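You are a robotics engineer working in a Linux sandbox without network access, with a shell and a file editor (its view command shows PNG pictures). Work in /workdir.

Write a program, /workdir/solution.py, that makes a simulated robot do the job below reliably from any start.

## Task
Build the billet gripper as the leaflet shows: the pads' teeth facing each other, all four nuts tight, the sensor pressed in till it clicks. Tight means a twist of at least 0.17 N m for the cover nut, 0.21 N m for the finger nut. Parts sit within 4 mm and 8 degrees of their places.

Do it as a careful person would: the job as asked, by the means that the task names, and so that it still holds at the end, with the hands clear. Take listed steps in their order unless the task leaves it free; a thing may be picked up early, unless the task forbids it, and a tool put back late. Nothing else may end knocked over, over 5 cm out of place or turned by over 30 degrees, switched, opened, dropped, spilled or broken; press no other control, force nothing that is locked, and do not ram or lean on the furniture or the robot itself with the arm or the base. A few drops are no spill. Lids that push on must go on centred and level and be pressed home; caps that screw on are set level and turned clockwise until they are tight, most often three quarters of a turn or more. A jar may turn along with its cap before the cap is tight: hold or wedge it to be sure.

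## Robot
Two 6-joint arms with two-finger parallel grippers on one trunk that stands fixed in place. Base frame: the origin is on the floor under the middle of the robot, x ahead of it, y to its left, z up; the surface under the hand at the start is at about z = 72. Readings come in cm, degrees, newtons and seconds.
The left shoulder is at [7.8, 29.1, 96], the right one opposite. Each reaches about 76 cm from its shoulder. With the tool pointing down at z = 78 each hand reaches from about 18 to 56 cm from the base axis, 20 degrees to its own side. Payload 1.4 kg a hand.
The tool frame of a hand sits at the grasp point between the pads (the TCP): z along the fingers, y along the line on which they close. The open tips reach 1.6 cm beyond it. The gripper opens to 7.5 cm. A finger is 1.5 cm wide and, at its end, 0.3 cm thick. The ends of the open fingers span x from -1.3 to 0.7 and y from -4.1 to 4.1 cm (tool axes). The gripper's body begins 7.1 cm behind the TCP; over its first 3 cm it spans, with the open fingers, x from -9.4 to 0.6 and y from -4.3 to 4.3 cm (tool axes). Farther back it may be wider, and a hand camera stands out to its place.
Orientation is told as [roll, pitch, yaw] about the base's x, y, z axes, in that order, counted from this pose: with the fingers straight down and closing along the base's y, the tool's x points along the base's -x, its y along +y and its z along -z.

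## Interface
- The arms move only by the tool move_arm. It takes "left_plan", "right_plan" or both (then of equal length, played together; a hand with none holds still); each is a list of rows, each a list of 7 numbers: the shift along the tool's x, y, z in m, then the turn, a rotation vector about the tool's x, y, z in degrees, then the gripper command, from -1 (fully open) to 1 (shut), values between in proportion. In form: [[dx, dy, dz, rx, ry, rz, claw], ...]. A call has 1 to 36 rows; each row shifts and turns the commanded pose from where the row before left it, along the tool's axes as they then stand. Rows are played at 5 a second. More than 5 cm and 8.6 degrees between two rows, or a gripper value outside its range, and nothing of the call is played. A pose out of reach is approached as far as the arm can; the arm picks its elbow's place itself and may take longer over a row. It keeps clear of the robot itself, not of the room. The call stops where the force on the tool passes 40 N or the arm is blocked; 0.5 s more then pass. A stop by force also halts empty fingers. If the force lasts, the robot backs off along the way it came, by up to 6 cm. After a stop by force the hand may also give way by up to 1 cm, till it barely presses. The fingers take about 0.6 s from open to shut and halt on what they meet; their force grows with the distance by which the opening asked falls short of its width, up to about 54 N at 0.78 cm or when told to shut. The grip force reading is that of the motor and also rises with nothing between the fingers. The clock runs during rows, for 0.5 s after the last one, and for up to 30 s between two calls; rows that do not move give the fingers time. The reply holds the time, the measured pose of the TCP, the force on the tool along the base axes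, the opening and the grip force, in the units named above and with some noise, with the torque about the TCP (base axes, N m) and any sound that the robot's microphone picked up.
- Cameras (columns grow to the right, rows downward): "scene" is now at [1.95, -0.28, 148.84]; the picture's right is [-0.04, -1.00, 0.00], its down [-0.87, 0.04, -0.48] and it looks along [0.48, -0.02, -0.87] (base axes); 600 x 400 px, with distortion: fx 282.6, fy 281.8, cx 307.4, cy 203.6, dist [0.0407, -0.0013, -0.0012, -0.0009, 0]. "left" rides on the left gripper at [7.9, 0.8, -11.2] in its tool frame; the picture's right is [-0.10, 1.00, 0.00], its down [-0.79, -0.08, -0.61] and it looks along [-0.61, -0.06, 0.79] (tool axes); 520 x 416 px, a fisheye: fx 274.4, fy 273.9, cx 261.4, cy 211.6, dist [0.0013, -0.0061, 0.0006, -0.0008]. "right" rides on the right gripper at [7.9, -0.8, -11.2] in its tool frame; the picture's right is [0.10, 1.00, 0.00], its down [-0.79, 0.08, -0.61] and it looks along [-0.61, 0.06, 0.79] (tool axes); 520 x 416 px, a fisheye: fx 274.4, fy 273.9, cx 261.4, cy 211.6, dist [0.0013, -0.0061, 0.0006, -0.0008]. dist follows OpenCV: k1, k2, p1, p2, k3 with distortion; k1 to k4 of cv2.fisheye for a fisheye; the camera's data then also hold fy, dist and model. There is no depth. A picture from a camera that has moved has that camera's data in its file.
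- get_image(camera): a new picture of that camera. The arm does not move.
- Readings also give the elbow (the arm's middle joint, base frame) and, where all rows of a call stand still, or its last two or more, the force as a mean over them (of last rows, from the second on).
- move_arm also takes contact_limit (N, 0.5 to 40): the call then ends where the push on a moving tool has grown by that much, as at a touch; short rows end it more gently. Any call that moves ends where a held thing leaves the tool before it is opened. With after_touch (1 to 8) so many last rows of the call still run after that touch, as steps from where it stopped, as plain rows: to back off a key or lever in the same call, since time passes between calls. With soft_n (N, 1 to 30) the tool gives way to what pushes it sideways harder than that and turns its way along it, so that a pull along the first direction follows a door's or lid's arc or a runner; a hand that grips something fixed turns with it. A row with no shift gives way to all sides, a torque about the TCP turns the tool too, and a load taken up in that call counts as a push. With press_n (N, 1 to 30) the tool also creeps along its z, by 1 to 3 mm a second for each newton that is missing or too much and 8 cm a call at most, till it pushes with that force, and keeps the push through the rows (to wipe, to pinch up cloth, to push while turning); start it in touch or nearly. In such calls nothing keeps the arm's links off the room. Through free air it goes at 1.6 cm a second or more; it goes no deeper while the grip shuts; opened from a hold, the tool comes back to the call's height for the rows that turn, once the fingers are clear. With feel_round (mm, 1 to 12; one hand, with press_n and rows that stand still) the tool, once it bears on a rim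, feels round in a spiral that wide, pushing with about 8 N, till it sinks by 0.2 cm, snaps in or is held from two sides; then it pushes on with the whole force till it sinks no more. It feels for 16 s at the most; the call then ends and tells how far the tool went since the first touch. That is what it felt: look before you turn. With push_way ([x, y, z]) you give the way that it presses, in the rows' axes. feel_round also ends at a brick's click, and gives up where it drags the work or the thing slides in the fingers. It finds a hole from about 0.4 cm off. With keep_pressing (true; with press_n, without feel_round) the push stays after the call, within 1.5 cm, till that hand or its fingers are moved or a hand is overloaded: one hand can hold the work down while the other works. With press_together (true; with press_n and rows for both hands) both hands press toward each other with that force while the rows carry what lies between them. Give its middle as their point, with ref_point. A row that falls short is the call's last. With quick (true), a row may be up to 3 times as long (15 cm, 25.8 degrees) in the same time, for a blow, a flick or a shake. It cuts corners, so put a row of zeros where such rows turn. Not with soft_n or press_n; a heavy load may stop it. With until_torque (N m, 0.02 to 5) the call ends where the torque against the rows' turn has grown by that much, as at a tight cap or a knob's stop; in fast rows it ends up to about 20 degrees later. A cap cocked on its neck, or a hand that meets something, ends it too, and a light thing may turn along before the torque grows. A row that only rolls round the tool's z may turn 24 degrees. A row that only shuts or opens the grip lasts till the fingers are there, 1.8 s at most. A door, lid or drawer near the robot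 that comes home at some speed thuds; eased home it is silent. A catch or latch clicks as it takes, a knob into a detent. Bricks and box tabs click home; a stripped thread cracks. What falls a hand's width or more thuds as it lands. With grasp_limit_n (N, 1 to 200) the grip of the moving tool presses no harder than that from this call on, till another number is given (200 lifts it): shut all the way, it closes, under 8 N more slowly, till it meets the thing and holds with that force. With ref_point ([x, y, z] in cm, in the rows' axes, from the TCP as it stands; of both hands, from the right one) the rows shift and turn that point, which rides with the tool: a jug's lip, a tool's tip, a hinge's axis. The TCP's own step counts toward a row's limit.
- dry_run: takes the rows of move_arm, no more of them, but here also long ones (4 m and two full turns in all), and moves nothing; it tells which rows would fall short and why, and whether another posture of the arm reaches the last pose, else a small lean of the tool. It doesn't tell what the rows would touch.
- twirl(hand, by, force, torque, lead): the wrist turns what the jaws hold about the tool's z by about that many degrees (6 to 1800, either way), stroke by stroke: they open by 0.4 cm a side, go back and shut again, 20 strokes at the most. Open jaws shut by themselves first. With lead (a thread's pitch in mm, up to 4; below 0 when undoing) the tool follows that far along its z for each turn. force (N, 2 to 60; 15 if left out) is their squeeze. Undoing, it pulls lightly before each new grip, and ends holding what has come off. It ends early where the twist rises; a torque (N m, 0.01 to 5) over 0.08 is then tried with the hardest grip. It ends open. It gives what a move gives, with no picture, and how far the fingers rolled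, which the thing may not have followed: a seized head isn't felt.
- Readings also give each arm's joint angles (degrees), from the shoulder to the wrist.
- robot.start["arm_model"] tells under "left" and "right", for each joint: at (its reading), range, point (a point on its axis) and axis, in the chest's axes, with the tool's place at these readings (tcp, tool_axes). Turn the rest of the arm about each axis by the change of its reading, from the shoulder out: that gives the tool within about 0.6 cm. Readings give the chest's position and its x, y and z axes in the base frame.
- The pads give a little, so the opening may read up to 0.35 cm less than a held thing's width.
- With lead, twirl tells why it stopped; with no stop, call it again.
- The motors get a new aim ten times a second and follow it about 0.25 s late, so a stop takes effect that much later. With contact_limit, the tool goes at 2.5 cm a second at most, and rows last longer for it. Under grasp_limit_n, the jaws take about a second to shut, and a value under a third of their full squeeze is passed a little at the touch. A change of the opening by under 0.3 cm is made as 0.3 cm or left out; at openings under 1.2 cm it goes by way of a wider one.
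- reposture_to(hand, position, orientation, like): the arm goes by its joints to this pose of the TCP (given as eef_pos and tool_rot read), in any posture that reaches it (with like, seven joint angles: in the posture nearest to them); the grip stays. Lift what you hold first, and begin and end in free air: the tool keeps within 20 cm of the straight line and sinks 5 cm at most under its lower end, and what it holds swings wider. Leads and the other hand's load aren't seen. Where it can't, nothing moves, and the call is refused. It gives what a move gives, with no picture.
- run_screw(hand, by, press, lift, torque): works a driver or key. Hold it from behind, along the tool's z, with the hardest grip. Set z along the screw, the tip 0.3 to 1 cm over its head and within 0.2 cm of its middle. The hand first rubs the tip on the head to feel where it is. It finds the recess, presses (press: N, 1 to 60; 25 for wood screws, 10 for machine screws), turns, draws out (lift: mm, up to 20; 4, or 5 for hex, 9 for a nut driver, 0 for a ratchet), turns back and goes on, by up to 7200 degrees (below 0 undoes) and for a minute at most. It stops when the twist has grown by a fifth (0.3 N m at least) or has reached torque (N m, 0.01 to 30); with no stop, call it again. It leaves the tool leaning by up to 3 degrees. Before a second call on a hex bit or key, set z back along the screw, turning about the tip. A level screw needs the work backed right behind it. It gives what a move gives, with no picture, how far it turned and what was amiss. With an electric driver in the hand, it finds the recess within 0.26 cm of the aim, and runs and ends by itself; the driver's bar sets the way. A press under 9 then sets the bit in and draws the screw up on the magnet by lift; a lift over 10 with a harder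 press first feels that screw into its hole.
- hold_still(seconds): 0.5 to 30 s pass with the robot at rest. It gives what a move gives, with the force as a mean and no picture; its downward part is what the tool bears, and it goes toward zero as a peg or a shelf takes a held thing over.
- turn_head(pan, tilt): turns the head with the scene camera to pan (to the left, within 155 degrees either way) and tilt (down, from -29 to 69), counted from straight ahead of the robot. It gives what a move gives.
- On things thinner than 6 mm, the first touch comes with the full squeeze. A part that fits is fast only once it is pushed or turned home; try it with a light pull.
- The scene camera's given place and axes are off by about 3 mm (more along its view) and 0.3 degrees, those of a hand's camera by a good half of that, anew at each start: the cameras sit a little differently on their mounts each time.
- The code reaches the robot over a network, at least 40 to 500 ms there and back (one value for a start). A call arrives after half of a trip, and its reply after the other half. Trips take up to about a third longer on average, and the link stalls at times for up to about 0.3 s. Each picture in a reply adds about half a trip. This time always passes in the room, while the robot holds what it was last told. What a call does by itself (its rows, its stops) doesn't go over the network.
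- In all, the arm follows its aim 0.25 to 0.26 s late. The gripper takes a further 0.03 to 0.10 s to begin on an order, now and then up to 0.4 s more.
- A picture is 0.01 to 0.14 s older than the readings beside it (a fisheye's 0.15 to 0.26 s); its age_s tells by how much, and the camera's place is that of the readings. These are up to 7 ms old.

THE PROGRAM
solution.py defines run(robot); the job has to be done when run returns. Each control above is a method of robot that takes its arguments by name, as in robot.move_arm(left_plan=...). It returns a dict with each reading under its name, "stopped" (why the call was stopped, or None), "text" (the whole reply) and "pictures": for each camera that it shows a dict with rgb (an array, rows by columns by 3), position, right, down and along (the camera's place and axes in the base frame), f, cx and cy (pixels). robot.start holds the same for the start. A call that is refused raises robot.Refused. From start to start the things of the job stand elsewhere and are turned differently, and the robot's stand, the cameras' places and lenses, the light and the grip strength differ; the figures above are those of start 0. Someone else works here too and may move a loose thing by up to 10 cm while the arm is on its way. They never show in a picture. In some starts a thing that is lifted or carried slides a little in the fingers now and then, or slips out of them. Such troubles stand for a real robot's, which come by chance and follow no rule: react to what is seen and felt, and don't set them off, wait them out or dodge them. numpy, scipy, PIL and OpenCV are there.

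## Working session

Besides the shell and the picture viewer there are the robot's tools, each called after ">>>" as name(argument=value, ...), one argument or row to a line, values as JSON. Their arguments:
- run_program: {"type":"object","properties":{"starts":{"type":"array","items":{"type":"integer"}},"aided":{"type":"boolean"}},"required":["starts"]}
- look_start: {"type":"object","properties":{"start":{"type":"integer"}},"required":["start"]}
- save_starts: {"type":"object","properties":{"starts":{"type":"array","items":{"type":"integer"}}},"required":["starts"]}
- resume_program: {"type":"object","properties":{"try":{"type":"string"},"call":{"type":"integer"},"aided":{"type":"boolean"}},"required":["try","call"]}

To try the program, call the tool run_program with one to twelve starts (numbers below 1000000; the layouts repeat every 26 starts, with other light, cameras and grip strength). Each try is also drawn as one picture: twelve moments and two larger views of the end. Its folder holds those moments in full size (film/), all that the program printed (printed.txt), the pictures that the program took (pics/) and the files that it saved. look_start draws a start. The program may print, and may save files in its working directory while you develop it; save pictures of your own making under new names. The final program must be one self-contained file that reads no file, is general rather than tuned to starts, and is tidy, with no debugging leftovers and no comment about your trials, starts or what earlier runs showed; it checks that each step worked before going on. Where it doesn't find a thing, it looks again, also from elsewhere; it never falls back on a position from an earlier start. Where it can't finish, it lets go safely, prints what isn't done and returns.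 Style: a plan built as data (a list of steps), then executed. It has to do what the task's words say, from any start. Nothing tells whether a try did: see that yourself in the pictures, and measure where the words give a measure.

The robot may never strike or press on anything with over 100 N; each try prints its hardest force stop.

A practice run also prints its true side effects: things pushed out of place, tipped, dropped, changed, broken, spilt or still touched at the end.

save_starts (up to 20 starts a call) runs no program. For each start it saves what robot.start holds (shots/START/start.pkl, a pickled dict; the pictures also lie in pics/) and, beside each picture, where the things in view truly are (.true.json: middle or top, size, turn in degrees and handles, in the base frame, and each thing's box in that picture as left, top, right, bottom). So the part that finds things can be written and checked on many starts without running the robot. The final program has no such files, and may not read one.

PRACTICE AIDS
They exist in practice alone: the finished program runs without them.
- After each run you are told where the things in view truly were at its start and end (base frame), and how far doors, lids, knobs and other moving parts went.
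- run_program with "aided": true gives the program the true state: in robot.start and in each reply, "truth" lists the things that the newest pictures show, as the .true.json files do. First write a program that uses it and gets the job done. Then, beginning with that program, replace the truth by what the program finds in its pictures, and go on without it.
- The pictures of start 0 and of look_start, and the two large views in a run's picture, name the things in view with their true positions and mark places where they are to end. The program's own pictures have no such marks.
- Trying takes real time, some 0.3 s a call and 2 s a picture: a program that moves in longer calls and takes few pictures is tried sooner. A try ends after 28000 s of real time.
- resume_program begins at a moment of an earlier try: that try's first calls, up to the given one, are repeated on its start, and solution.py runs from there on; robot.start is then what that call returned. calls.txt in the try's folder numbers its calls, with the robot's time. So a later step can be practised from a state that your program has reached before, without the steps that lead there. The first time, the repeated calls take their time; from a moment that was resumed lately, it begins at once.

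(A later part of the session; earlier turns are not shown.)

>>> run_program(
  starts=[90,91,92,93,94,95,96,97,98,99],
  aided=true,
)

```text
start 90: the program ran to its end; ended at 1976 s after 1049 calls; force stops 0; side effects: none; picture: runs/077_start90/film.png
truly, at the start (base frame, cm): wedge piston middle [28.1, 20.4, 75.4], turned -90.0 degrees; cover plate middle [58.9, 36.3, 72.5], turned -118.0 degrees; jaw slider middle [30.2, -3.4, 74.8], turned 121.0 degrees; gripper finger middle [30.6, 35.5, 72.8], turned -143.0 degrees; toothed pad middle [34.9, 4.6, 72.8], turned -30.0 degrees; jaw slider middle [40.6, -33.2, 74.8], turned 178.0 degrees; gripper finger middle [42.4, 33.5, 72.8], turned 96.0 degrees; toothed pad middle [34.4, -16.1, 72.8], turned 20.0 degrees; cover nut middle [62.7, -1.3, 72.7], turned 81.0 degrees; finger nut middle [37.8, 13.8, 72.7], turned 166.0 degrees; cover nut middle [52.3, -16.7, 72.7], turned -122.0 degrees; finger nut middle [58.9, -11.1, 72.7], turned 164.0 degrees; jaw sensor middle [73.4, -26.0, 72.8], turned 46.0 degrees; short billet middle [39.8, -47.5, 73.6], turned -87.0 degrees; short billet middle [39.8, -56.0, 73.6], turned -94.0 degrees; short billet middle [52.8, -47.5, 73.6], turned 88.0 degrees
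truly, at the end (base frame, cm): wedge piston middle [50.8, 9.1, 78.2], turned -65.0 degrees; cover plate middle [50.7, 9.1, 79.1], turned 90.0 degrees; jaw slider middle [50.8, 12.9, 79.4], turned -91.0 degrees; gripper finger middle [46.8, 12.9, 80.4], turned -91.0 degrees; toothed pad middle [43.1, 12.6, 80.9], turned -92.0 degrees; gripper finger middle [46.8, 5.1, 80.4], turned -92.0 degrees; toothed pad middle [43.1, 5.6, 80.9], turned 88.0 degrees; cover nut middle [50.8, 0.4, 80.3], turned 80.0 degrees; finger nut middle [50.7, 12.9, 81.9], turned -154.0 degrees; cover nut middle [50.8, 17.6, 80.3], turned -98.0 degrees; finger nut middle [50.7, 5.0, 81.9], turned -173.0 degrees; jaw sensor middle [46.7, 0.8, 78.8], turned 157.0 degrees; short billet middle [39.8, -56.0, 73.6], turned -94.0 degrees; short billet middle [39.8, -47.5, 73.6], turned -87.0 degrees; short billet middle [52.8, -56.0, 73.6], turned -92.0 degrees; short billet middle [52.8, -47.5, 73.6], turned 88.0 degrees

OFF: left slider [ 0.1 -0.2  0.1]; right slider [0.1 7.8 0.1] | cpu 129 real 1189 MB 396

start 91: the program ran to its end; ended at 2104 s after 1063 calls; force stops 0; side effects: none; picture: runs/077_start91/film.png
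truly, at the start (base frame, cm): wedge piston middle [43.7, 28.4, 75.4], turned -3.0 degrees; cover plate middle [48.7, 50.3, 72.5], turned -65.0 degrees; jaw slider middle [57.4, -14.0, 74.8], turned 21.0 degrees; gripper finger middle [35.1, 12.5, 72.8], turned 73.0 degrees; toothed pad middle [34.7, -11.3, 72.8], turned -45.0 degrees; jaw slider middle [62.1, -26.2, 74.8], turned 46.0 degrees; gripper finger middle [36.7, 35.2, 72.8], turned 164.0 degrees; toothed pad middle [40.3, -18.6, 72.8], turned -34.0 degrees; cover nut middle [38.1, -29.4, 72.7], turned 89.0 degrees; finger nut middle [38.4, -4.3, 72.7], turned -40.0 degrees; cover nut middle [28.0, -20.2, 72.7], turned -166.0 degrees; finger nut middle [29.5, -25.8, 72.7], turned 69.0 degrees; jaw sensor middle [45.7, -4.3, 72.8], turned 3.0 degrees; short billet middle [39.8, -42.5, 73.6], turned -87.0 degrees; short billet middle [39.8, -51.0, 73.6], turned -94.0 degrees; short billet middle [52.8, -42.5, 73.6], turned 88.0 degrees
truly, at the end (base frame, cm): wedge piston middle [50.8, 14.0, 78.2], turned -17.0 degrees; cover plate middle [50.8, 14.0, 79.1], turned 90.0 degrees; jaw slider middle [50.8, 18.0, 79.4], turned 91.0 degrees; gripper finger middle [46.8, 10.0, 80.4], turned -89.0 degrees; toothed pad middle [43.0, 17.5, 80.9], turned -92.0 degrees; jaw slider middle [50.8, 10.1, 79.4], turned 91.0 degrees; gripper finger middle [46.8, 18.0, 80.4], turned -89.0 degrees; toothed pad middle [43.1, 10.3, 80.9], turned 89.0 degrees; cover nut middle [50.8, 5.4, 80.3], turned 110.0 degrees; finger nut middle [50.7, 18.0, 81.9], turned 47.0 degrees; cover nut middle [50.8, 22.6, 80.3], turned -97.0 degrees; finger nut middle [50.7, 10.1, 81.9], turned 117.0 degrees; jaw sensor middle [46.7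, 5.8, 78.8], turned 106.0 degrees; short billet middle [39.8, -51.0, 73.6], turned -94.0 degrees; short billet middle [39.8, -42.5, 73.6], turned -87.0 degrees; short billet middle [52.8, -51.0, 73.6], turned -92.0 degrees

OFF:  | cpu 143 real 1262 MB 384

start 92: the program ran to its end; ended at 2216 s after 1173 calls; force stops 0; side effects: none; picture: runs/077_start92/film.png
truly, at the start (base frame, cm): wedge piston middle [35.3, 29.8, 75.4], turned 116.0 degrees; cover plate middle [55.4, 40.1, 72.5], turned 73.0 degrees; jaw slider middle [37.4, -0.2, 74.8], turned 6.0 degrees; gripper finger middle [39.3, 52.6, 72.8], turned 109.0 degrees; toothed pad middle [39.4, -27.0, 72.8], turned -115.0 degrees; jaw slider middle [54.2, -10.5, 74.8], turned -53.0 degrees; gripper finger middle [63.6, 21.3, 72.8], turned 32.0 degrees; toothed pad middle [29.5, 13.8, 72.8], turned 60.0 degrees; cover nut middle [36.9, 16.9, 72.7], turned -40.0 degrees; finger nut middle [40.1, -11.9, 72.7], turned -132.0 degrees; cover nut middle [64.0, -16.3, 72.7], turned 154.0 degrees; finger nut middle [62.8, -2.7, 72.7], turned 98.0 degrees; jaw sensor middle [40.5, 7.8, 72.8], turned -55.0 degrees; short billet middle [39.8, -42.5, 73.6], turned -87.0 degrees; short billet middle [39.8, -51.0, 73.6], turned -94.0 degrees; short billet middle [52.8, -42.5, 73.6], turned 88.0 degrees
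truly, at the end (base frame, cm): wedge piston middle [50.8, 14.1, 78.2], turned 102.0 degrees; cover plate middle [50.7, 14.0, 79.1], turned -90.0 degrees; jaw slider middle [50.8, 17.9, 79.4], turned 91.0 degrees; gripper finger middle [46.8, 17.9, 80.4], turned -90.0 degrees; toothed pad middle [43.1, 10.5, 80.9], turned 88.0 degrees; jaw slider middle [50.8, 10.0, 79.4], turned -91.0 degrees; gripper finger middle [46.8, 10.0, 80.4], turned -91.0 degrees; toothed pad middle [43.1, 17.5, 80.9], turned -92.0 degrees; cover nut middle [50.8, 22.6, 80.3], turned 17.0 degrees; finger nut middle [50.7, 17.9, 81.9], turned -71.0 degrees; cover nut middle [50.8, 5.4, 80.3], turned 174.0 degrees; finger nut middle [50.7, 10.0, 81.9], turned 111.0 degrees; jaw sensor middle [46.7, 5.8, 78.8], turned -171.0 degrees; short billet middle [39.8, -51.0, 73.6], turned -94.0 degrees; short billet middle [39.8, -42.5, 73.6], turned -87.0 degrees; short billet middle [52.8, -51.0, 73.6], turned -92.0 degrees

OFF:  | cpu 194 real 1404 MB 390

start 93: the program ran to its end; ended at 2397 s after 1139 calls; force stops 0; side effects: none; picture: runs/077_start93/film.png
truly, at the start (base frame, cm): wedge piston middle [31.2, 31.7, 75.4], turned -16.0 degrees; cover plate middle [35.9, 50.2, 72.5], turned 168.0 degrees; jaw slider middle [74.9, -5.6, 74.8], turned -64.0 degrees; gripper finger middle [33.2, 12.2, 72.8], turned -52.0 degrees; toothed pad middle [54.1, 31.7, 72.8], turned 121.0 degrees; jaw slider middle [56.6, -4.8, 74.8], turned 82.0 degrees; gripper finger middle [52.7, 45.3, 72.8], turned -179.0 degrees; toothed pad middle [33.6, -7.7, 72.8], turned 27.0 degrees; cover nut middle [47.0, -13.7, 72.7], turned -18.0 degrees; finger nut middle [58.4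, 8.2, 72.7], turned 38.0 degrees; cover nut middle [63.1, 14.0, 72.7], turned 20.0 degrees; finger nut middle [30.1, -24.1, 72.7], turned 115.0 degrees; jaw sensor middle [48.9, -4.4, 72.8], turned -100.0 degrees; short billet middle [39.8, -42.5, 73.6], turned -87.0 degrees; short billet middle [39.8, -51.0, 73.6], turned -94.0 degrees; short billet middle [52.8, -42.5, 73.6], turned 88.0 degrees
truly, at the end (base frame, cm): wedge piston middle [50.7, 14.0, 78.2], turned -10.0 degrees; cover plate middle [50.7, 14.0, 79.1], turned 90.0 degrees; jaw slider middle [50.8, 10.1, 79.4], turned 89.0 degrees; gripper finger middle [46.8, 18.1, 80.4], turned -90.0 degrees; toothed pad middle [43.0, 10.6, 80.9], turned 90.0 degrees; jaw slider middle [50.7, 18.1, 79.4], turned 90.0 degrees; gripper finger middle [46.8, 10.1, 80.4], turned -90.0 degrees; toothed pad middle [43.1, 17.7, 80.9], turned -91.0 degrees; cover nut middle [50.8, 5.4, 80.3], turned 18.0 degrees; finger nut middle [50.7, 18.1, 81.9], turned 49.0 degrees; cover nut middle [50.8, 22.6, 80.3], turned 107.0 degrees; finger nut middle [50.7, 10.1, 81.9], turned 160.0 degrees; jaw sensor middle [46.7, 5.8, 78.8], turned 105.0 degrees; short billet middle [39.8, -51.0, 73.6], turned -94.0 degrees; short billet middle [39.8, -42.5, 73.6], turned -87.0 degrees; short billet middle [52.8, -51.0, 73.6], turned -92.0 degrees

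OFF:  | cpu 164 real 1368 MB 390

start 94: the program ran to its end; ended at 2205 s after 1039 calls; force stops 0; side effects: none; picture: runs/077_start94/film.png
truly, at the start (base frame, cm): wedge piston middle [52.3, -17.1, 75.4], turned 143.0 degrees; cover plate middle [75.2, -12.7, 72.5], turned 9.0 degrees; jaw slider middle [17.2, -57.7, 74.8], turned 42.0 degrees; gripper finger middle [64.2, 3.9, 72.8], turned -145.0 degrees; toothed pad middle [41.9, -58.7, 72.8], turned -71.0 degrees; jaw slider middle [59.6, -42.5, 74.8], turned -138.0 degrees; gripper finger middle [59.5, -5.9, 72.8], turned -125.0 degrees; toothed pad middle [21.5, -40.6, 72.8], turned 89.0 degrees; cover nut middle [31.4, -35.3, 72.7], turned -50.0 degrees; finger nut middle [48.3, -53.4, 72.7], turned 92.0 degrees; cover nut middle [41.5, -48.2, 72.7], turned 95.0 degrees; finger nut middle [31.0, -60.8, 72.7], turned 155.0 degrees; jaw sensor middle [34.4, -41.6, 72.8], turned -115.0 degrees
truly, at the end (base frame, cm): wedge piston middle [52.8, -33.1, 78.2], turned 128.0 degrees; cover plate middle [52.9, -33.1, 79.1], turned 45.0 degrees; jaw slider middle [55.7, -30.2, 79.4], turned 44.0 degrees; gripper finger middle [47.3, -33.1, 80.4], turned -136.0 degrees; toothed pad middle [50.1, -25.0, 80.9], turned -137.0 degrees; jaw slider middle [50.0, -35.9, 79.4], turned -136.0 degrees; gripper finger middle [52.9, -27.4, 80.4], turned -136.0 degrees; toothed pad middle [45.0, -30.1, 80.9], turned 43.0 degrees; cover nut middle [46.8, -39.2, 80.3], turned 9.0 degrees; finger nut middle [50.0, -35.9, 81.9], turned 163.0 degrees; cover nut middle [59.0, -27.0, 80.3], turned 125.0 degrees; finger nut middle [55.7, -30.2, 81.9], turned -144.0 degrees; jaw sensor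 middle [44.2, -36.0, 78.8], turned 58.0 degrees; short billet middle [5.2, -65.3, 73.6], turned -132.0 degrees; short billet middle [14.4, -74.5, 73.6], turned 43.0 degrees; short billet middle [-0.8, -71.3, 73.6], turned -139.0 degrees

OFF: left slider [-5.7 -5.6  0.1] | cpu 149 real 1297 MB 400

start 95: the program ran to its end; ended at 2259 s after 1019 calls; force stops 0; side effects: none; picture: runs/077_start95/film.png
truly, at the start (base frame, cm): wedge piston middle [60.7, 2.0, 75.4], turned 76.0 degrees; cover plate middle [57.0, 32.7, 72.5], turned -70.0 degrees; jaw slider middle [48.7, -16.7, 74.8], turned -62.0 degrees; gripper finger middle [37.1, 42.2, 72.8], turned -161.0 degrees; toothed pad middle [32.8, -32.9, 72.8], turned -107.0 degrees; jaw slider middle [35.0, -18.1, 74.8], turned -121.0 degrees; gripper finger middle [39.3, 25.6, 72.8], turned -68.0 degrees; toothed pad middle [63.2, 16.8, 72.8], turned 13.0 degrees; cover nut middle [37.2, 12.5, 72.7], turned -8.0 degrees; finger nut middle [54.8, -14.4, 72.7], turned -39.0 degrees; cover nut middle [62.1, -3.2, 72.7], turned -41.0 degrees; finger nut middle [38.5, -28.7, 72.7], turned -77.0 degrees; jaw sensor middle [58.6, -8.3, 72.8], turned -76.0 degrees; short billet middle [39.8, -47.5, 73.6], turned -87.0 degrees; short billet middle [39.8, -56.0, 73.6], turned -94.0 degrees; short billet middle [52.8, -47.5, 73.6], turned 88.0 degrees
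truly, at the end (base frame, cm): wedge piston middle [50.9, 8.9, 78.2], turned 76.0 degrees; cover plate middle [50.8, 8.9, 79.1], turned -90.0 degrees; gripper finger middle [46.8, 5.1, 80.4], turned -91.0 degrees; toothed pad middle [43.1, 12.6, 80.9], turned -91.0 degrees; jaw slider middle [50.8, 13.0, 79.4], turned -90.0 degrees; gripper finger middle [46.8, 13.0, 80.4], turned -90.0 degrees; toothed pad middle [43.2, 5.5, 80.9], turned 88.0 degrees; cover nut middle [50.8, 17.6, 80.3], turned 61.0 degrees; finger nut middle [50.7, 13.0, 81.9], turned -26.0 degrees; cover nut middle [50.8, 0.4, 80.3], turned -32.0 degrees; finger nut middle [50.7, 5.0, 81.9], turned -46.0 degrees; jaw sensor middle [46.7, 0.8, 78.8], turned 107.0 degrees; short billet middle [39.8, -56.0, 73.6], turned -94.0 degrees; short billet middle [39.8, -47.5, 73.6], turned -87.0 degrees; short billet middle [52.8, -56.0, 73.6], turned -92.0 degrees; short billet middle [52.8, -47.5, 73.6], turned 88.0 degrees
Trouble: the left hand was stopped on its way: stopped in row 5 (left hand): the held thing left the tool; the
OFF: right slider [0.  8.1 0.1] | cpu 127 real 1278 MB 393

start 96: the program ran to its end; ended at 2972 s after 1495 calls; force stops 0; side effects: none; picture: runs/077_start96/film.png
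truly, at the start (base frame, cm): wedge piston middle [46.8, 6.6, 75.4], turned -66.0 degrees; cover plate middle [53.6, 30.9, 72.5], turned 45.0 degrees; jaw slider middle [50.4, -28.5, 74.8], turned -124.0 degrees; gripper finger middle [42.2, -3.1, 72.8], turned -48.0 degrees; toothed pad middle [49.0, -19.0, 72.8], turned 64.0 degrees; jaw slider middle [39.7, -36.6, 74.8], turned 18.0 degrees; gripper finger middle [40.5, 13.6, 72.8], turned 172.0 degrees; toothed pad middle [63.3, -39.5, 72.8], turned 107.0 degrees; cover nut middle [48.0, -37.0, 72.7], turned 65.0 degrees; finger nut middle [53.6, -2.3, 72.7], turned 55.0 degrees; cover nut middle [70.2, -12.4, 72.7], turned -66.0 degrees; finger nut middle [38.8, -20.8, 72.7], turned -69.0 degrees; jaw sensor middle [45.0, -12.7, 72.8], turned 107.0 degrees; short billet middle [49.8, -57.5, 73.6], turned -87.0 degrees; short billet middle [49.8, -66.0, 73.6], turned -94.0 degrees
truly, at the end (base frame, cm): wedge piston middle [60.9, -1.0, 78.2], turned -66.0 degrees; cover plate middle [60.9, -1.0, 79.1], turned 90.0 degrees; jaw slider middle [60.8, 3.1, 79.4], turned -90.0 degrees; gripper finger middle [56.8, -5.0, 80.4], turned -91.0 degrees; toothed pad middle [53.1, -4.4, 80.9], turned 88.0 degrees; jaw slider middle [60.8, -5.0, 79.4], turned 89.0 degrees; gripper finger middle [56.8, 3.1, 80.4], turned -90.0 degrees; toothed pad middle [53.2, 2.7, 80.9], turned -91.0 degrees; cover nut middle [60.8, -9.6, 80.3], turned 79.0 degrees; finger nut middle [60.7, 3.1, 81.9], turned 101.0 degrees; cover nut middle [60.8, 7.6, 80.3], turned -66.0 degrees; finger nut middle [60.7, -5.0, 81.9], turned -70.0 degrees; jaw sensor middle [56.7, -9.2, 78.8], turned 134.0 degrees; short billet middle [49.8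, -57.5, 73.6], turned -87.0 degrees; short billet middle [49.8, -66.0, 73.6], turned -94.0 degrees

OFF: left finger nut [-0.2  0.1  0.1]; right finger nut [-0.2 -0.   0.1]; right pad [-0.1  0.2  0. ] | cpu 143 real 1577 MB 393

start 97: the program ran to its end; ended at 2325 s after 1146 calls; force stops 0; side effects: none; picture: runs/077_start97/film.png
truly, at the start (base frame, cm): wedge piston middle [38.2, 29.9, 75.4], turned 68.0 degrees; cover plate middle [57.8, 30.2, 72.5], turned -52.0 degrees; jaw slider middle [53.0, -6.8, 74.8], turned -7.0 degrees; gripper finger middle [41.0, 53.9, 72.8], turned -120.0 degrees; toothed pad middle [33.9, -21.9, 72.8], turned 137.0 degrees; jaw slider middle [60.2, -20.1, 74.8], turned 65.0 degrees; gripper finger middle [50.3, 46.3, 72.8], turned 86.0 degrees; toothed pad middle [29.0, -4.3, 72.8], turned 105.0 degrees; cover nut middle [60.0, 5.4, 72.7], turned 104.0 degrees; finger nut middle [59.4, -4.4, 72.7], turned 9.0 degrees; cover nut middle [36.7, 21.3, 72.7], turned -114.0 degrees; finger nut middle [34.8, 2.2, 72.7], turned -136.0 degrees; jaw sensor middle [44.2, -6.2, 72.8], turned -45.0 degrees; short billet middle [39.8, -42.5, 73.6], turned -87.0 degrees; short billet middle [39.8, -51.0, 73.6], turned -94.0 degrees; short billet middle [52.8, -42.5, 73.6], turned 88.0 degrees
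truly, at the end (base frame, cm): wedge piston middle [50.8, 14.1, 78.2], turned 54.0 degrees; cover plate middle [50.8, 14.0, 79.1], turned -90.0 degrees; jaw slider middle [50.8, 18.0, 79.4], turned -89.0 degrees; gripper finger middle [46.8, 17.9, 80.4], turned -90.0 degrees; toothed pad middle [43.1, 10.4, 80.9], turned 89.0 degrees; jaw slider middle [50.8, 10.2, 79.4], turned 91.0 degrees; gripper finger middle [46.8, 10.1, 80.4], turned -89.0 degrees; toothed pad middle [43.1, 17.5, 80.9], turned -92.0 degrees; cover nut middle [50.8, 5.4, 80.3], turned 78.0 degrees; finger nut middle [50.7, 10.2, 81.9], turned 11.0 degrees; cover nut middle [50.8, 22.6, 80.3], turned -67.0 degrees; finger nut middle [50.7, 18.0, 81.9], turned -80.0 degrees; jaw sensor middle [46.7, 5.8, 78.8], turned 105.0 degrees; short billet middle [39.8, -51.0, 73.6], turned -94.0 degrees; short billet middle [39.8, -42.5, 73.6], turned -87.0 degrees; short billet middle [52.8, -51.0, 73.6], turned -92.0 degrees
Trouble: the right hand was stopped: stopped in row 7 (right hand): the held thing left the tool; the commande
OFF: right finger nut [-0.1  0.2  0.1] | cpu 155 real 1387 MB 398

start 98: the program ran to its end; ended at 2133 s after 1149 calls; force stops 0; side effects: none; picture: runs/077_start98/film.png
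truly, at the start (base frame, cm): wedge piston middle [64.4, -6.5, 75.4], turned 73.0 degrees; cover plate middle [66.4, 32.6, 72.5], turned -27.0 degrees; jaw slider middle [35.5, -8.1, 74.8], turned -85.0 degrees; gripper finger middle [36.6, 13.8, 72.8], turned -32.0 degrees; toothed pad middle [51.2, -18.5, 72.8], turned -115.0 degrees; jaw slider middle [65.3, 3.0, 74.8], turned -109.0 degrees; gripper finger middle [62.2, 15.2, 72.8], turned 69.0 degrees; toothed pad middle [42.8, 0.8, 72.8], turned -94.0 degrees; cover nut middle [32.0, 0.4, 72.7], turned -159.0 degrees; finger nut middle [53.0, -27.6, 72.7], turned -178.0 degrees; cover nut middle [41.7, -26.7, 72.7], turned -38.0 degrees; finger nut middle [65.1, -13.3, 72.7], turned 154.0 degrees; jaw sensor middle [32.9, -19.3, 72.8], turned -117.0 degrees
truly, at the end (base frame, cm): wedge piston middle [50.8, 3.9, 78.2], turned 79.0 degrees; cover plate middle [50.8, 4.0, 79.1], turned -90.0 degrees; jaw slider middle [50.7, 8.1, 79.4], turned -91.0 degrees; gripper finger middle [46.8, 8.1, 80.4], turned -91.0 degrees; toothed pad middle [43.1, 0.4, 80.9], turned 88.0 degrees; gripper finger middle [46.8, 0.0, 80.4], turned -90.0 degrees; toothed pad middle [43.1, 7.8, 80.9], turned -92.0 degrees; cover nut middle [50.8, 12.6, 80.3], turned -102.0 degrees; finger nut middle [50.7, 8.1, 81.9], turned -159.0 degrees; cover nut middle [50.8, -4.6, 80.3], turned -2.0 degrees; finger nut middle [50.7, 0.0, 81.9], turned 167.0 degrees; jaw sensor middle [46.7, -4.2, 78.8], turned 105.0 degrees; short billet middle [39.8, -52.5, 73.6], turned -87.0 degrees; short billet middle [39.8, -61.0, 73.6], turned -94.0 degrees; short billet middle [52.8, -52.5, 73.6], turned 88.0 degrees; short billet middle [52.8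, -61.0, 73.6], turned -92.0 degrees

OFF: left pad [-0.   0.2  0. ] | cpu 153 real 1329 MB 367

start 99: the program ran to its end; ended at 2706 s after 1251 calls; force stops 0; side effects: none; picture: runs/077_start99/film.png
truly, at the start (base frame, cm): wedge piston middle [36.2, -14.4, 75.4], turned -163.0 degrees; cover plate middle [65.1, 25.3, 72.5], turned 160.0 degrees; jaw slider middle [37.6, -21.1, 74.8], turned 156.0 degrees; gripper finger middle [42.6, 33.3, 72.8], turned 88.0 degrees; toothed pad middle [56.1, -37.9, 72.8], turned 58.0 degrees; jaw slider middle [45.6, 1.4, 74.8], turned 69.0 degrees; gripper finger middle [40.7, 18.8, 72.8], turned 132.0 degrees; toothed pad middle [44.9, -22.3, 72.8], turned -151.0 degrees; cover nut middle [54.6, -28.0, 72.7], turned -144.0 degrees; finger nut middle [43.3, -35.1, 72.7], turned 137.0 degrees; cover nut middle [45.4, -8.7, 72.7], turned -66.0 degrees; finger nut middle [38.7, -3.5, 72.7], turned -74.0 degrees; jaw sensor middle [46.4, -42.4, 72.8], turned -163.0 degrees
truly, at the end (base frame, cm): wedge piston middle [55.9, -0.9, 78.2], turned -164.0 degrees; cover plate middle [55.8, -0.9, 79.1], turned 90.0 degrees; jaw slider middle [55.8, -4.9, 79.4], turned 89.0 degrees; gripper finger middle [51.8, -4.9, 80.4], turned -91.0 degrees; toothed pad middle [48.1, -4.4, 80.9], turned 88.0 degrees; jaw slider middle [55.8, 2.9, 79.4], turned 89.0 degrees; gripper finger middle [51.8, 3.0, 80.4], turned -92.0 degrees; toothed pad middle [48.1, 2.7, 80.9], turned -93.0 degrees; cover nut middle [55.8, 7.6, 80.3], turned -123.0 degrees; finger nut middle [55.7, -4.9, 81.9], turned 174.0 degrees; cover nut middle [55.8, -9.6, 80.3], turned -70.0 degrees; finger nut middle [55.7, 2.9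, 81.9], turned -64.0 degrees; jaw sensor middle [51.7, -9.2, 78.8], turned 103.0 degrees; short billet middle [44.8, -57.5, 73.6], turned -87.0 degrees; short billet middle [44.8, -66.0, 73.6], turned -94.0 degrees; short billet middle [57.8, -57.5, 73.6], turned 88.0 degrees

OFF: left finger nut [-0.1 -0.2  0.1] | cpu 128 real 1452 MB 348
```

```bash
cd /workdir && cat src/1_geo.py src/2_shapes.py
```

```text
"""Builds the billet gripper as the leaflet shows.

The head camera finds the housing and the loose parts, the hand cameras measure them closely, and a
Kalman filter learns the errors of the arms from those pictures. Lengths are in cm, joint angles in
degrees, poses are 4x4 matrices in the base frame.
"""
import time
from collections import namedtuple
from itertools import product

import cv2
import numpy as np
from scipy.spatial import ConvexHull
from scipy.spatial.transform import Rotation

TABLE = 72.0
UP = np.array([0.0, 0.0, 1.0])
RAD = np.pi / 180


def trace(*what):
    pass


class Trouble(Exception):
    """A step did not work out."""


# ---------------------------------------------------------------- rigid motions

def pose(place=(0, 0, 0), axes=np.eye(3)):
    T = np.eye(4)
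    T[:3, :3], T[:3, 3] = axes, place
    return T


def shift(x=0.0, y=0.0, z=0.0):
    return pose((x, y, z))


def twist(v):
    """The pose that shifts by v[:3] and turns by the rotation vector v[3:]."""
    return pose(v[:3], cv2.Rodrigues(np.array(v[3:], float))[0])


def untwist(T):
    return np.r_[T[:3, 3], Rotation.from_matrix(T[:3, :3]).as_rotvec()]


def turn(axis, degrees):
    c, s = np.cos(degrees * RAD), np.sin(degrees * RAD)
    i, j = {'x': (1, 2), 'y': (2, 0), 'z': (0, 1)}[axis]
    T = np.zeros((*np.shape(c), 4, 4)) + np.eye(4)
    T[..., i, i], T[..., i, j], T[..., j, i], T[..., j, j] = c, -s, s, c
    return T


def inverse(T):
    return pose(-T[:3, :3].T @ T[:3, 3], T[:3, :3].T)


def apply(T, points):
    return np.asarray(points, float) @ T[:3, :3].T + T[:3, 3]


def adjoint(T):
    A = np.zeros((6, 6))
    A[:3, :3] = A[3:, 3:] = T[:3, :3]
    A[:3, 3:] = np.cross(T[:3, 3], T[:3, :3].T).T
    return A


def gap(A, B):
    """Distance and angle in degrees between two poses."""
    v = untwist(inverse(A) @ B)
    return np.linalg.norm(v[:3]), np.linalg.norm(v[3:]) / RAD


def spread(*sigmas):
    """Covariance of a pose from three lengths and three angles in degrees."""
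    return np.diag((np.array(sigmas, float) * [1, 1, 1, RAD, RAD, RAD]) ** 2)


def ramp(x, low, high):
    return np.clip((x - low) / (high - low), 0, 1)


# ---------------------------------------------------------------- kinematics

SIDES = {'left': 1.0, 'right': -1.0}
DOWN = turn('y', 180)
LOWEST = np.array([-148.0, -88, 17, -88, 2, -118])
HIGHEST = np.array([173.0, 118, 175, 88, 178, 118])
UPPER, FORE, CROOK, WRIST = 26.4, np.hypot(24.5, 6.0), np.arctan2(6.0, 24.5), 7.404
TOOL = np.array([4.4, 0.0, 16.635])
STIFFNESS = np.array([80.0, 80, 80, 10, 10, 10]) * RAD
FRICTION = np.array([0.26, 0.11, 0.46, 0.4, 0.38, 0.38])
GEAR_LOSS = np.array([0, 0.1, 0, 0, 0, 0])


def shoulder(side):
    return np.array([6.01, 30 * side, 96.01])


def frames(side, q):
    """The frame after each joint, for one or many sets of joint angles."""
    q = np.moveaxis(q, -1, 0)
    base = pose(shoulder(side)) @ turn('z', -side * q[0])
    upper = base @ shift(2) @ turn('y', q[1])
    fore = upper @ shift(z=UPPER) @ turn('y', q[2])
    link = fore @ shift(-6, 0, 24.5) @ turn('y', q[3] - 180)
    wrist = link @ shift(z=-WRIST) @ turn('x', side * (q[4] - 90))
    return base, upper, fore, link, wrist, wrist @ turn('z', side * q[5])


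def forward(side, q):
    return frames(side, q)[-1] @ DOWN @ pose(TOOL)


def chain(side, q):
    """The tool's pose, and a point on and the direction of each joint's axis."""
    all_frames = np.array(frames(side, q))
    signs = np.array([-side, 1, 1, 1, side, side])[:, None]
    return all_frames[-1] @ DOWN @ pose(TOOL), all_frames[:, :3, 3], signs * all_frames[range(6), :3, [2, 1, 1, 1, 0, 2]]


def jacobian(side, q, point):
    """Shift of a point of the tool, and the tool's turn, for one degree of each joint."""
    tool, points, axes = chain(side, q)
    return np.vstack([np.cross(axes, apply(tool, point) - points).T, axes.T]) * RAD


def joints(side, T):
    """Joint angles for one or many tool poses; NaN where the arm is too short."""
    R = T[..., :3, :3]
    x, y, z = np.moveaxis(T[..., :3, 3] - R @ TOOL - shoulder(side), -1, 0)
    pan = np.arctan2(y, x)
    c, s = np.cos(pan)[..., None], np.sin(pan)[..., None]
    out, across = c * R[..., 0, :] + s * R[..., 1, :], c * R[..., 1, :] - s * R[..., 0, :]
    pitch = np.arctan2(-out[..., 2], -R[..., 2, 2])
    r, z = np.hypot(x, y) - 2 + WRIST * np.sin(pitch), z + WRIST * np.cos(pitch)
    k = (r * r + z * z - UPPER ** 2 - FORE ** 2) / (2 * UPPER * FORE)
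    bend = np.arccos(np.where(np.abs(k) <= 1, k, np.nan))
    lift = np.arctan2(r, z) - np.arctan2(FORE * np.sin(bend), UPPER + FORE * np.cos(bend))
    lean, roll = np.arcsin(np.clip(across[..., 2], -1, 1)), np.arctan2(-across[..., 0], across[..., 1])
    return np.stack([-side * pan, lift, bend + CROOK, pitch + np.pi - lift - bend - CROOK,
                     np.pi / 2 + side * lean, side * roll], -1) / RAD


def room(q):
    """Degrees left to the nearest joint limit; negative when out of reach."""
    return np.nan_to_num(np.minimum(q - LOWEST, HIGHEST - q).min(-1), nan=-90.0)


HULL = np.array([(x, k * y, z) for k in (1, -1) for x, y, z in (
    (0.7, 4.1, 1.6), (-0.5, 4.1, 1.6), (-4, 4.7, -1.5), (0.7, 4.7, -2), (0.7, 6.2, -5.5), (-4, 6.2, -5.5), (-9, 6.2, -6.3),
    (0.7, 2.4, -9.5), (-9.4, 2.4, -9.5), (-4.4, 3.6, -15), (-8, 0, -15), (-0.8, 0, -15), (4, 1, -11.5),
    (8.8, 1.5, -10.3), (10, 1.5, -12.1), (8.4, 1.5, -13.6))])


def from_body(tools):
    """The distance of a hand from the robot's shelf and shoulders, for one or many tool poses."""
    x, y, z = np.moveaxis(tools[..., :3, :3] @ HULL.T + tools[..., :3, 3:], -2, 0)
    shelf = np.array([x - 14.9, np.abs(y) - 42.8, np.abs(z - 82.1) - 3])
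    column = np.array([np.hypot(x - 6.2, np.abs(y) - 30) - 4.4, np.abs(z - 89.6) - 9.7])
    return np.min([np.linalg.norm(np.maximum(d, 0), axis=0) + np.minimum(d.max(0), 0) for d in (shelf, column)], (0, -1))


def gravity_load(side, q):
    """Rough torque of the arm's own weight on each joint, in N m."""
    tool, points, axes = chain(side, q)
    masses = ((1, (points[1] + points[2]) / 2, 1.3), (2, (points[2] + points[3]) / 2, 1.0),
              (3, (points[3] + points[4]) / 2, 0.45), (4, points[4], 0.4), (5, points[4] + 7 * tool[:3, 2], 0.75))
    load = np.zeros(6)
    for last, centre, mass in masses:
        load[:last + 1] += (axes * np.cross(centre - points, -UP)).sum(1)[:last + 1] * mass * 0.0981
    return load


def aim(place, heading, tilt):
    """Tool pose whose fingers lean from straight down towards the heading."""
    return pose(place) @ turn('z', heading) @ turn('y', -tilt) @ DOWN


# ---------------------------------------------------------------- shapes

Solid = namedtuple('Solid', 'corners planes colour marks')


def circle(x, y, r, z, n=12):
    a = np.arange(n) * 2 * np.pi / n
    return np.c_[x + r * np.cos(a), y + r * np.sin(a), np.full(n, z)]


def square(x0, x1, y0, y1, z):
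    return np.array([(x0, y0, z), (x1, y0, z), (x1, y1, z), (x0, y1, z)], float)


class Shape:
    """A thing as coloured convex solids, with sample points on the edges that a camera can see."""

    def __init__(self, step=0.15):
        self.step, self.solids, self.cones = step, [], []
        self.points, self.tangents, self.faces = np.zeros((0, 3)), np.zeros((0, 3)), np.zeros((0, 6))

    def add_edge(self, points, tangents, faces=np.zeros(6)):
        self.points = np.vstack([self.points, points])
        self.tangents = np.vstack([self.tangents, np.broadcast_to(tangents, points.shape)])
        self.faces = np.vstack([self.faces, np.tile(faces, (len(points), 1))])

    def line(self, a, b, faces=np.zeros(6)):
        """With the normals of its two faces, the line counts only where it is on the outline."""
        length = np.linalg.norm(b - a)
        n = max(1, round(length / self.step))
        self.add_edge(a + np.outer(np.arange(1, n + 1) / (n + 1), b - a), (b - a) / length, faces)

    def loop(self, corners, outline=0):
        for i, side in enumerate([(-1, 0), (0, -1), (1, 0), (0, 1)]):
            self.line(corners[i], corners[i - 1], [*side, 0, 0, 0, outline])

    def ring(self, x, y, r, z):
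        n = max(12, round(2 * np.pi * r / self.step))
        self.add_edge(circle(x, y, r, z, n), np.cross(UP, circle(0, 0, 1, 0, n)))

    def solid(self, colour, *corners):
        corners = np.vstack(corners)
        self.solids.append(Solid(corners, np.unique(ConvexHull(corners).equations.round(5), axis=0), colour, []))

    def box(self, colour, x0, x1, y0, y1, z0, z1):
        foot, top = square(x0, x1, y0, y1, z0), square(x0, x1, y0, y1, z1)
        self.solid(colour, foot, top)
        self.loop(foot)
        self.loop(top)
        for a, b in zip(foot, top):
            self.line(a, b)

    def rod(self, colour, r, z0, z1, x=0.0, y=0.0, taper=0.0, rims='top foot'):
        self.solid(colour, circle(x, y, r, z0), circle(x, y, r - taper, z1))
        n = max(1, round((z1 - z0) / self.step))
        self.cones.append((x, y, r, taper / (z1 - z0), z0, (np.arange(n) + 0.5) / n * (z1 - z0)))
        if 'top' in rims:
            self.ring(x, y, r - taper, z1)
        if 'foot' in rims:
            self.ring(x, y, r, z0)

    def hole(self, x, y, r, z):
        self.ring(x, y, r, z)
        self.solids[-1].marks.append((circle(x, y, r, z), None))

    def window(self, corners, colour=None):
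        self.loop(corners)
        self.solids[-1].marks.append((corners, colour))

    def corners(self):
        return np.vstack([solid.corners for solid in self.solids])

    def edges(self, eye):
        """Points and directions of the fixed edges and of the round parts' outlines."""
        points, tangents = [self.points], [self.tangents]
        for x, y, r, slope, z0, z in self.cones:
            towards = np.arctan2(eye[1] - y, eye[0] - x)
            half = np.arccos(np.clip((r - slope * (eye[2] - z0)) / np.hypot(eye[0] - x, eye[1] - y), -1, 1))
            for a in (towards - half, towards + half):
                c, s = np.cos(a), np.sin(a)
                points.append(np.c_[x + (r - slope * z) * c, y + (r - slope * z) * s, z0 + z])
                tangents.append(np.tile(np.array([-slope * c, -slope * s, 1]) / np.hypot(1, slope), (len(z), 1)))
        return np.vstack(points), np.vstack(tangents)

    def holds(self, points):
        """Which points lie inside a solid, and not in one of its holes."""
        inside = np.zeros(len(points), bool)
        for solid in self.solids:
            within = (points @ solid.planes[:, :3].T + solid.planes[:, 3] < 0).all(1)
            for corners, _ in solid.marks:
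                within &= ((points < corners.min(0)) | (points > corners.max(0)))[:, :2].any(1)
            inside |= within
        return inside

    def hides(self, points, eye, grow=-0.015):
        """Which points the solids cover, seen from the eye."""
        hidden = np.zeros(len(points), bool)
        for solid in self.solids:
            normals = solid.planes[:, :3].T
            rate = (eye - points) @ normals
            t = (grow - solid.planes[:, 3] - points @ normals) / np.where(np.abs(rate) < 1e-9, 1e-9, rate)
            hidden |= np.where(rate < 0, t, 0).max(1) < np.where(rate >= 0, t, 1).min(1)
        return hidden


PLATE = np.array([5.5, 12, 0.58])
DECK = 7.6


def housing_shape():
    """x points to the back, y to the left; the label and the sensor's bracket are at the front."""
    s = Shape(0.3)
    foot, top = (square(-1, 1, -1, 1, z) * PLATE for z in (0, 1))
    s.solid('teal', foot, top)
    s.loop(foot, -1)
    s.loop(top, 1)
    s.solid('metal', circle(0, 0, 4.1, 0.58), circle(0, 0, 4.1, 1.92))
    s.box('metal', -2.81, 2.81, -10, 10, 1.92, 6.46)
    s.window(square(-1.3, 1.3, -6.55, 6.55, 6.46), 'dark')
    s.loop(np.array([(-2.83, 2.99, 2.72), (-2.83, 9.05, 2.72), (-2.83, 9.05, 4.45), (-2.83, 2.99, 4.45)]))
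    s.box('metal', -5.19, -2.81, -9.41, -7.02, 3.92, 5.84)
    s.hole(-4.09, -8.22, 0.63, 5.84)
    for y in (8.62, -8.62):
        s.rod('metal', 0.25, 6.46, 8.55, y=y, rims='top')
    return s


def block_shape():
    s = Shape(0.2)
    s.box('white', -1.8, 1.8, -2.2, 2.2, 0, 2.15)
    s.hole(0, 0, 0.66, 2.15)
    return s


def piston_shape():
    s = Shape()
    s.rod('yellow', 1.25, 0, 1.5)
    s.rod('yellow', 1.25, 1.5, 3.5, taper=0.675, rims='')
    s.rod('yellow', 0.575, 3.5, 6.62, rims='')
    s.rod('yellow', 0.575, 6.62, 6.8, taper=0.1, rims='top')
    return s


def slider_shape():
    s = Shape()
    s.box('grey', -2.45, 2.45, -1.25, 1.25, 0, 1.85)
    s.box('grey', -1.37, 1.37, -1.05, 1.05, 1.85, 3.05)
    s.box('grey', -0.77, 0.77, -0.77, 0.77, 3.05, 4.35)
    s.rod('grey', 0.36, 4.35, 5.6, rims='top')
    return s


def cover_shape():
    s = Shape(0.25)
    s.box('grey', -10, 10, -2.8, 2.8, 0, 1)
    s.hole(0, 0, 0.69, 1)
    for side in (1, -1):
        s.hole(side * 8.61, 0, 0.36, 1)
        s.window(square(side * 3.95 - 1.66, side * 3.95 + 1.66, -1.19, 1.19, 1))
    return s


PINS = (-2.74, -4.65)


def finger_shape():
    s = Shape(0.2)
    s.box('blue', -1.39, 1.39, 2.41, 5.55, 0, 1.5)
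    s.window(square(-0.86, 0.86, 3.1, 4.82, 1.5))
    s.loop(square(-0.86, 0.86, 3.1, 4.82, 0))
    s.box('blue', -1.08, 1.08, -1.72, 2.41, 0, 1.45)
    s.box('blue', -1.08, 1.08, -5.55, -1.72, 0, 0.55)
    for y in PINS:
        s.rod('grey', 0.23, 0.55, 1.7, y=y, rims='top')
    return s


def pad_shape():
    """The teeth face along x."""
    s = Shape()
    s.box('orange', -1.5, 1.18, -1.7, 1.7, 0, 1.6)
    for y in (0.955, -0.955):
        s.hole(-0.41, y, 0.28, 1.6)
        s.ring(-0.41, y, 0.28, 0)
    s.solid('dark', square(1.18, 1.5, -1.7, 1.7, 0), square(1.18, 1.5, -1.7, 1.7, 1.55))
    return s


def nut_shape(colour, r, height, bore):
    s = Shape()
    s.rod(colour, r, 0.38, height)
    s.hole(0, 0, bore, height)
    s.rod(colour, 0.735 * r, 0, 0.38, rims='foot')
    s.ring(0, 0, bore, 0)
    return s


def sensor_shape():
    """z runs from the end that goes into the bracket to the metal tip."""
    s = Shape(0.12)
    s.rod('green', 0.58, 0.05, 1.78)
    s.rod('grey', 0.83, 1.78, 2.15)
    s.rod('green', 0.69, 2.15, 4.32)
    s.rod('grey', 0.45, 4.32, 5.05)
    return s


FINGER_OUTLINE = np.array([(0.7, -6.3, 2.45), (0.7, -5.5, 2.45), (0.7, -3, 1.3), (0.7, -1, 0.7), (0.7, 1.1, 0.35),
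                           (0.45, 1.6, 0.3), (-0.5, 1.6, 0.3), (-1.3, 0.9, 0.35), (-3.4, -1, 0.7),
                           (-5.6, -3, 1.3), (-8.4, -5.5, 2.45), (-9, -6.3, 2.45)])


def gripper_shape(opening):
    s = Shape()
    for side in (1, -1):
        for outline in (FINGER_OUTLINE[2:-2], FINGER_OUTLINE[[0, 1, 2, -3, -2, -1]]):
            s.solid('dark', [(x, side * (opening / 2 + k * thick), z) for x, z, thick in outline for k in (0, 1)])
    s.solid('dark', square(-9.4, 0.7, -5.2, 5.2, -20), square(-9.4, 0.7, -5.2, 5.2, -6.3))
    return s


def fingertips_shape():
    """The outline of the wide open fingers as the hand's own camera sees it."""
    s = Shape(0.08)
    outline = np.array([(-5.6, 4.19, -3), (-3.4, 3.96, -1), (-1.3, 3.79, 0.9), (-0.45, 3.78, 1.6), (0.49, 3.78, 1.6),
                        (0.53, 4.03, 1.6), (0.7, 4.055, 1), (0.7, 4.37, -1), (0.7, 5.14, -3)])
    for line in (outline, outline * [1, -1, 1]):
        for a, b in zip(line, line[1:]):
            s.line(a, b)
    return s


def resting(shape, attitude):
    """The pose, over the origin, in which a shape with this attitude lies on z = 0."""
    corners = apply(attitude, shape.corners())
    return pose(np.r_[-(corners.min(0) + corners.max(0))[:2] / 2, -corners[:, 2].min()]) @ attitude


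# A grip closes through a point of the thing, along its y turned by `across`, or along its z if `endwise`. A skewed grip lets
# the thing swing round as the jaws shut. `short` is how far over its seat it has to be let go; None: not for seating.
Grip = namedtuple('Grip', 'point across width cost skew short endwise', defaults=(0, 0, 0, False))
ROUND = tuple(range(0, 360, 15))


def edge_grips(x, y, z, across, width, cost=4):
    """Grips to either side of the middle, for a thing at the limit of the reach."""
    return [Grip((side * x, side * y, z), across, width, cost, short=None) for side in (1, -1)]


class Kind:
    """A sort of thing: how it looks, the turns that leave it the same, how it can lie and be held."""

    def __init__(self, name, shape, count=1, spins=(0,), weight=0.0, attitudes=(np.eye(4),), grips=(), nose=(0, 0, 0), lean=0.2):
        self.name, self.shape, self.count, self.spins, self.grips = name, shape, count, spins, grips
        self.colour, self.nose, self.weight, self.lean = shape.solids[0].colour, nose, weight, lean
        self.rests = [resting(shape, attitude) for attitude in attitudes]
        corners = shape.corners()
        self.middle = (corners.min(0) + corners.max(0)) / 2
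        self.size = np.ptp(corners, axis=0)

    def attitude(self, T):
        """The number of the rest that is nearest to this pose."""
        return int(np.argmax([max(rest[2, :3] @ (T @ turn('z', spin))[2, :3] for spin in self.spins) for rest in self.rests]))

    def way_up(self, T):
        """The rests through which the thing can be rolled from this pose to the usual one."""
        k = self.attitude(T)
        return [rest for rest in self.rests[:k + 1] if abs(np.cross(rest[2, :3], self.rests[k][2, :3])[2]) < 0.1]

    def period(self, rest):
        """The turn about the vertical after which the thing looks the same again; 0 if it always does."""
        if abs(rest[2, 2]) < 0.99:
            return 360
        return 0 if self.spins == ROUND else 360 // len(self.spins)


FINGERTIPS = fingertips_shape()
HOUSING = Kind('housing', housing_shape())
BLOCK = Kind('block', block_shape(), spins=(0, 180))
PISTON = Kind('piston', piston_shape(), 1, ROUND, 1.4, [np.eye(4), turn('y', 97.7)], [Grip((0, 0, 5.4), 0, 1.1)])
SLIDER = Kind('slider', slider_shape(), 2, (0, 180), 2.5, [np.eye(4), turn('x', 90), turn('y', 90), turn('y', 119)], [
    Grip((0, 0, 3.05), 0, 2.1), Grip((0, 0, 3.05), 90, 2.74),
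    *(Grip((0, 0, 5.2), across, 0.72, 2, short=None) for across in range(0, 180, 15))])
COVER = Kind('cover', cover_shape(), 1, (0, 180), 2.6, grips=[
    *(Grip((x, 0, 0.9), 0, 5.6, abs(x) / 2) for x in (0, -2, 2, -4, 4)), Grip((0, 0, 1.2), 90, 4.58, 6, short=0.8),
    *edge_grips(6, 0, 1.05, 0, 5.6, 7), *edge_grips(7.5, 0, 1.05, 0, 5.6, 12), *edge_grips(7.8, 0, 1.2, 90, 4.39, 9)])
NUT_ATTITUDES = [np.eye(4), turn('y', 90), turn('y', 180)]
COVER_NUT = Kind('cover nut', nut_shape('dark', 1.165, 1.4, 0.33), 2, ROUND, 0.2, NUT_ATTITUDES, [
    Grip((0, 0, 1.05), 0, 2.4), *edge_grips(0.6, 0, 1.25, 0, 2.4)])
FINGER_ATTITUDES = [np.eye(4), turn('x', 2.2) @ turn('y', 90), turn('x', 2.2) @ turn('y', -90), turn('x', -90), turn('x', -178.6)]
FINGER = Kind('finger', finger_shape(), 2, (0,), 0.6, FINGER_ATTITUDES, nose=(0, 3.96, 0), lean=5, grips=[
    Grip((0, 3.96, 0.95), 90, 2.78), Grip((0, 0.2, 0.95), 90, 2.16, short=None),
    *(Grip((0, 0.2, 0.95), 90, 2.16, 2 + abs(skew) / 20, skew, None) for skew in (-40, -20, 20, 40)),
    *(Grip((0, PINS[0], 1.45), across, 0.46, 6, short=None) for across in (-30, 0, 30)), Grip((0, PINS[1], 1.45), 0, 0.46, 7, short=None)])
FINGER_NUT = Kind('finger nut', nut_shape('yellow', 1.567, 1.5, 0.42), 2, ROUND, 0.3, NUT_ATTITUDES, [
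    Grip((0, 0, 1.05), 0, 3.2), *edge_grips(0.7, 0, 1.3, 0, 3.2)])
PAD = Kind('pad', pad_shape(), 2, (0,), 0.3, [np.eye(4), turn('x', 90), turn('y', 90), turn('y', -90)], nose=(-0.41, 0, 0), grips=[
    Grip((0, 0, 1.0), 90, 3.0), Grip((-0.2, 0, 1.0), 0, 3.4, 0.3), *edge_grips(0, 1.4, 1.4, 90, 3.0), *edge_grips(1.2, 0, 1.4, 0, 3.4),
    *(Grip((0, 0, 1.0), side * across, 4.45, 3 + abs(across - 41) / 10, short=None) for across in (31, 41, 51) for side in (1, -1))])
SENSOR = Kind('sensor', sensor_shape(), 1, ROUND, 0.15, attitudes=[turn('y', 94)], lean=3, grips=[
    Grip((0, 0, 3.3), 0, 1.42), *(Grip((0, 0, 3.3), 0, 1.42, 2 + abs(skew) / 20, skew, None) for skew in (-45, -25, 25, 45)),
    *(Grip((0, 0, z), 0, width, 6 + abs(skew) / 20, skew, None) for z, width in ((0.4, 1.16), (4.75, 0.9)) for skew in (-40, -20, 0, 20, 40)),
    *(Grip((-0.35, y, 2.55), 0, 5.0, 5 + abs(skew) / 10, skew, None, True) for y in (0.4, -0.4) for skew in (-24, -12, 0, 12, 24))])
PARTS = (PISTON, SLIDER, COVER, COVER_NUT, FINGER, FINGER_NUT, PAD, SENSOR)
```

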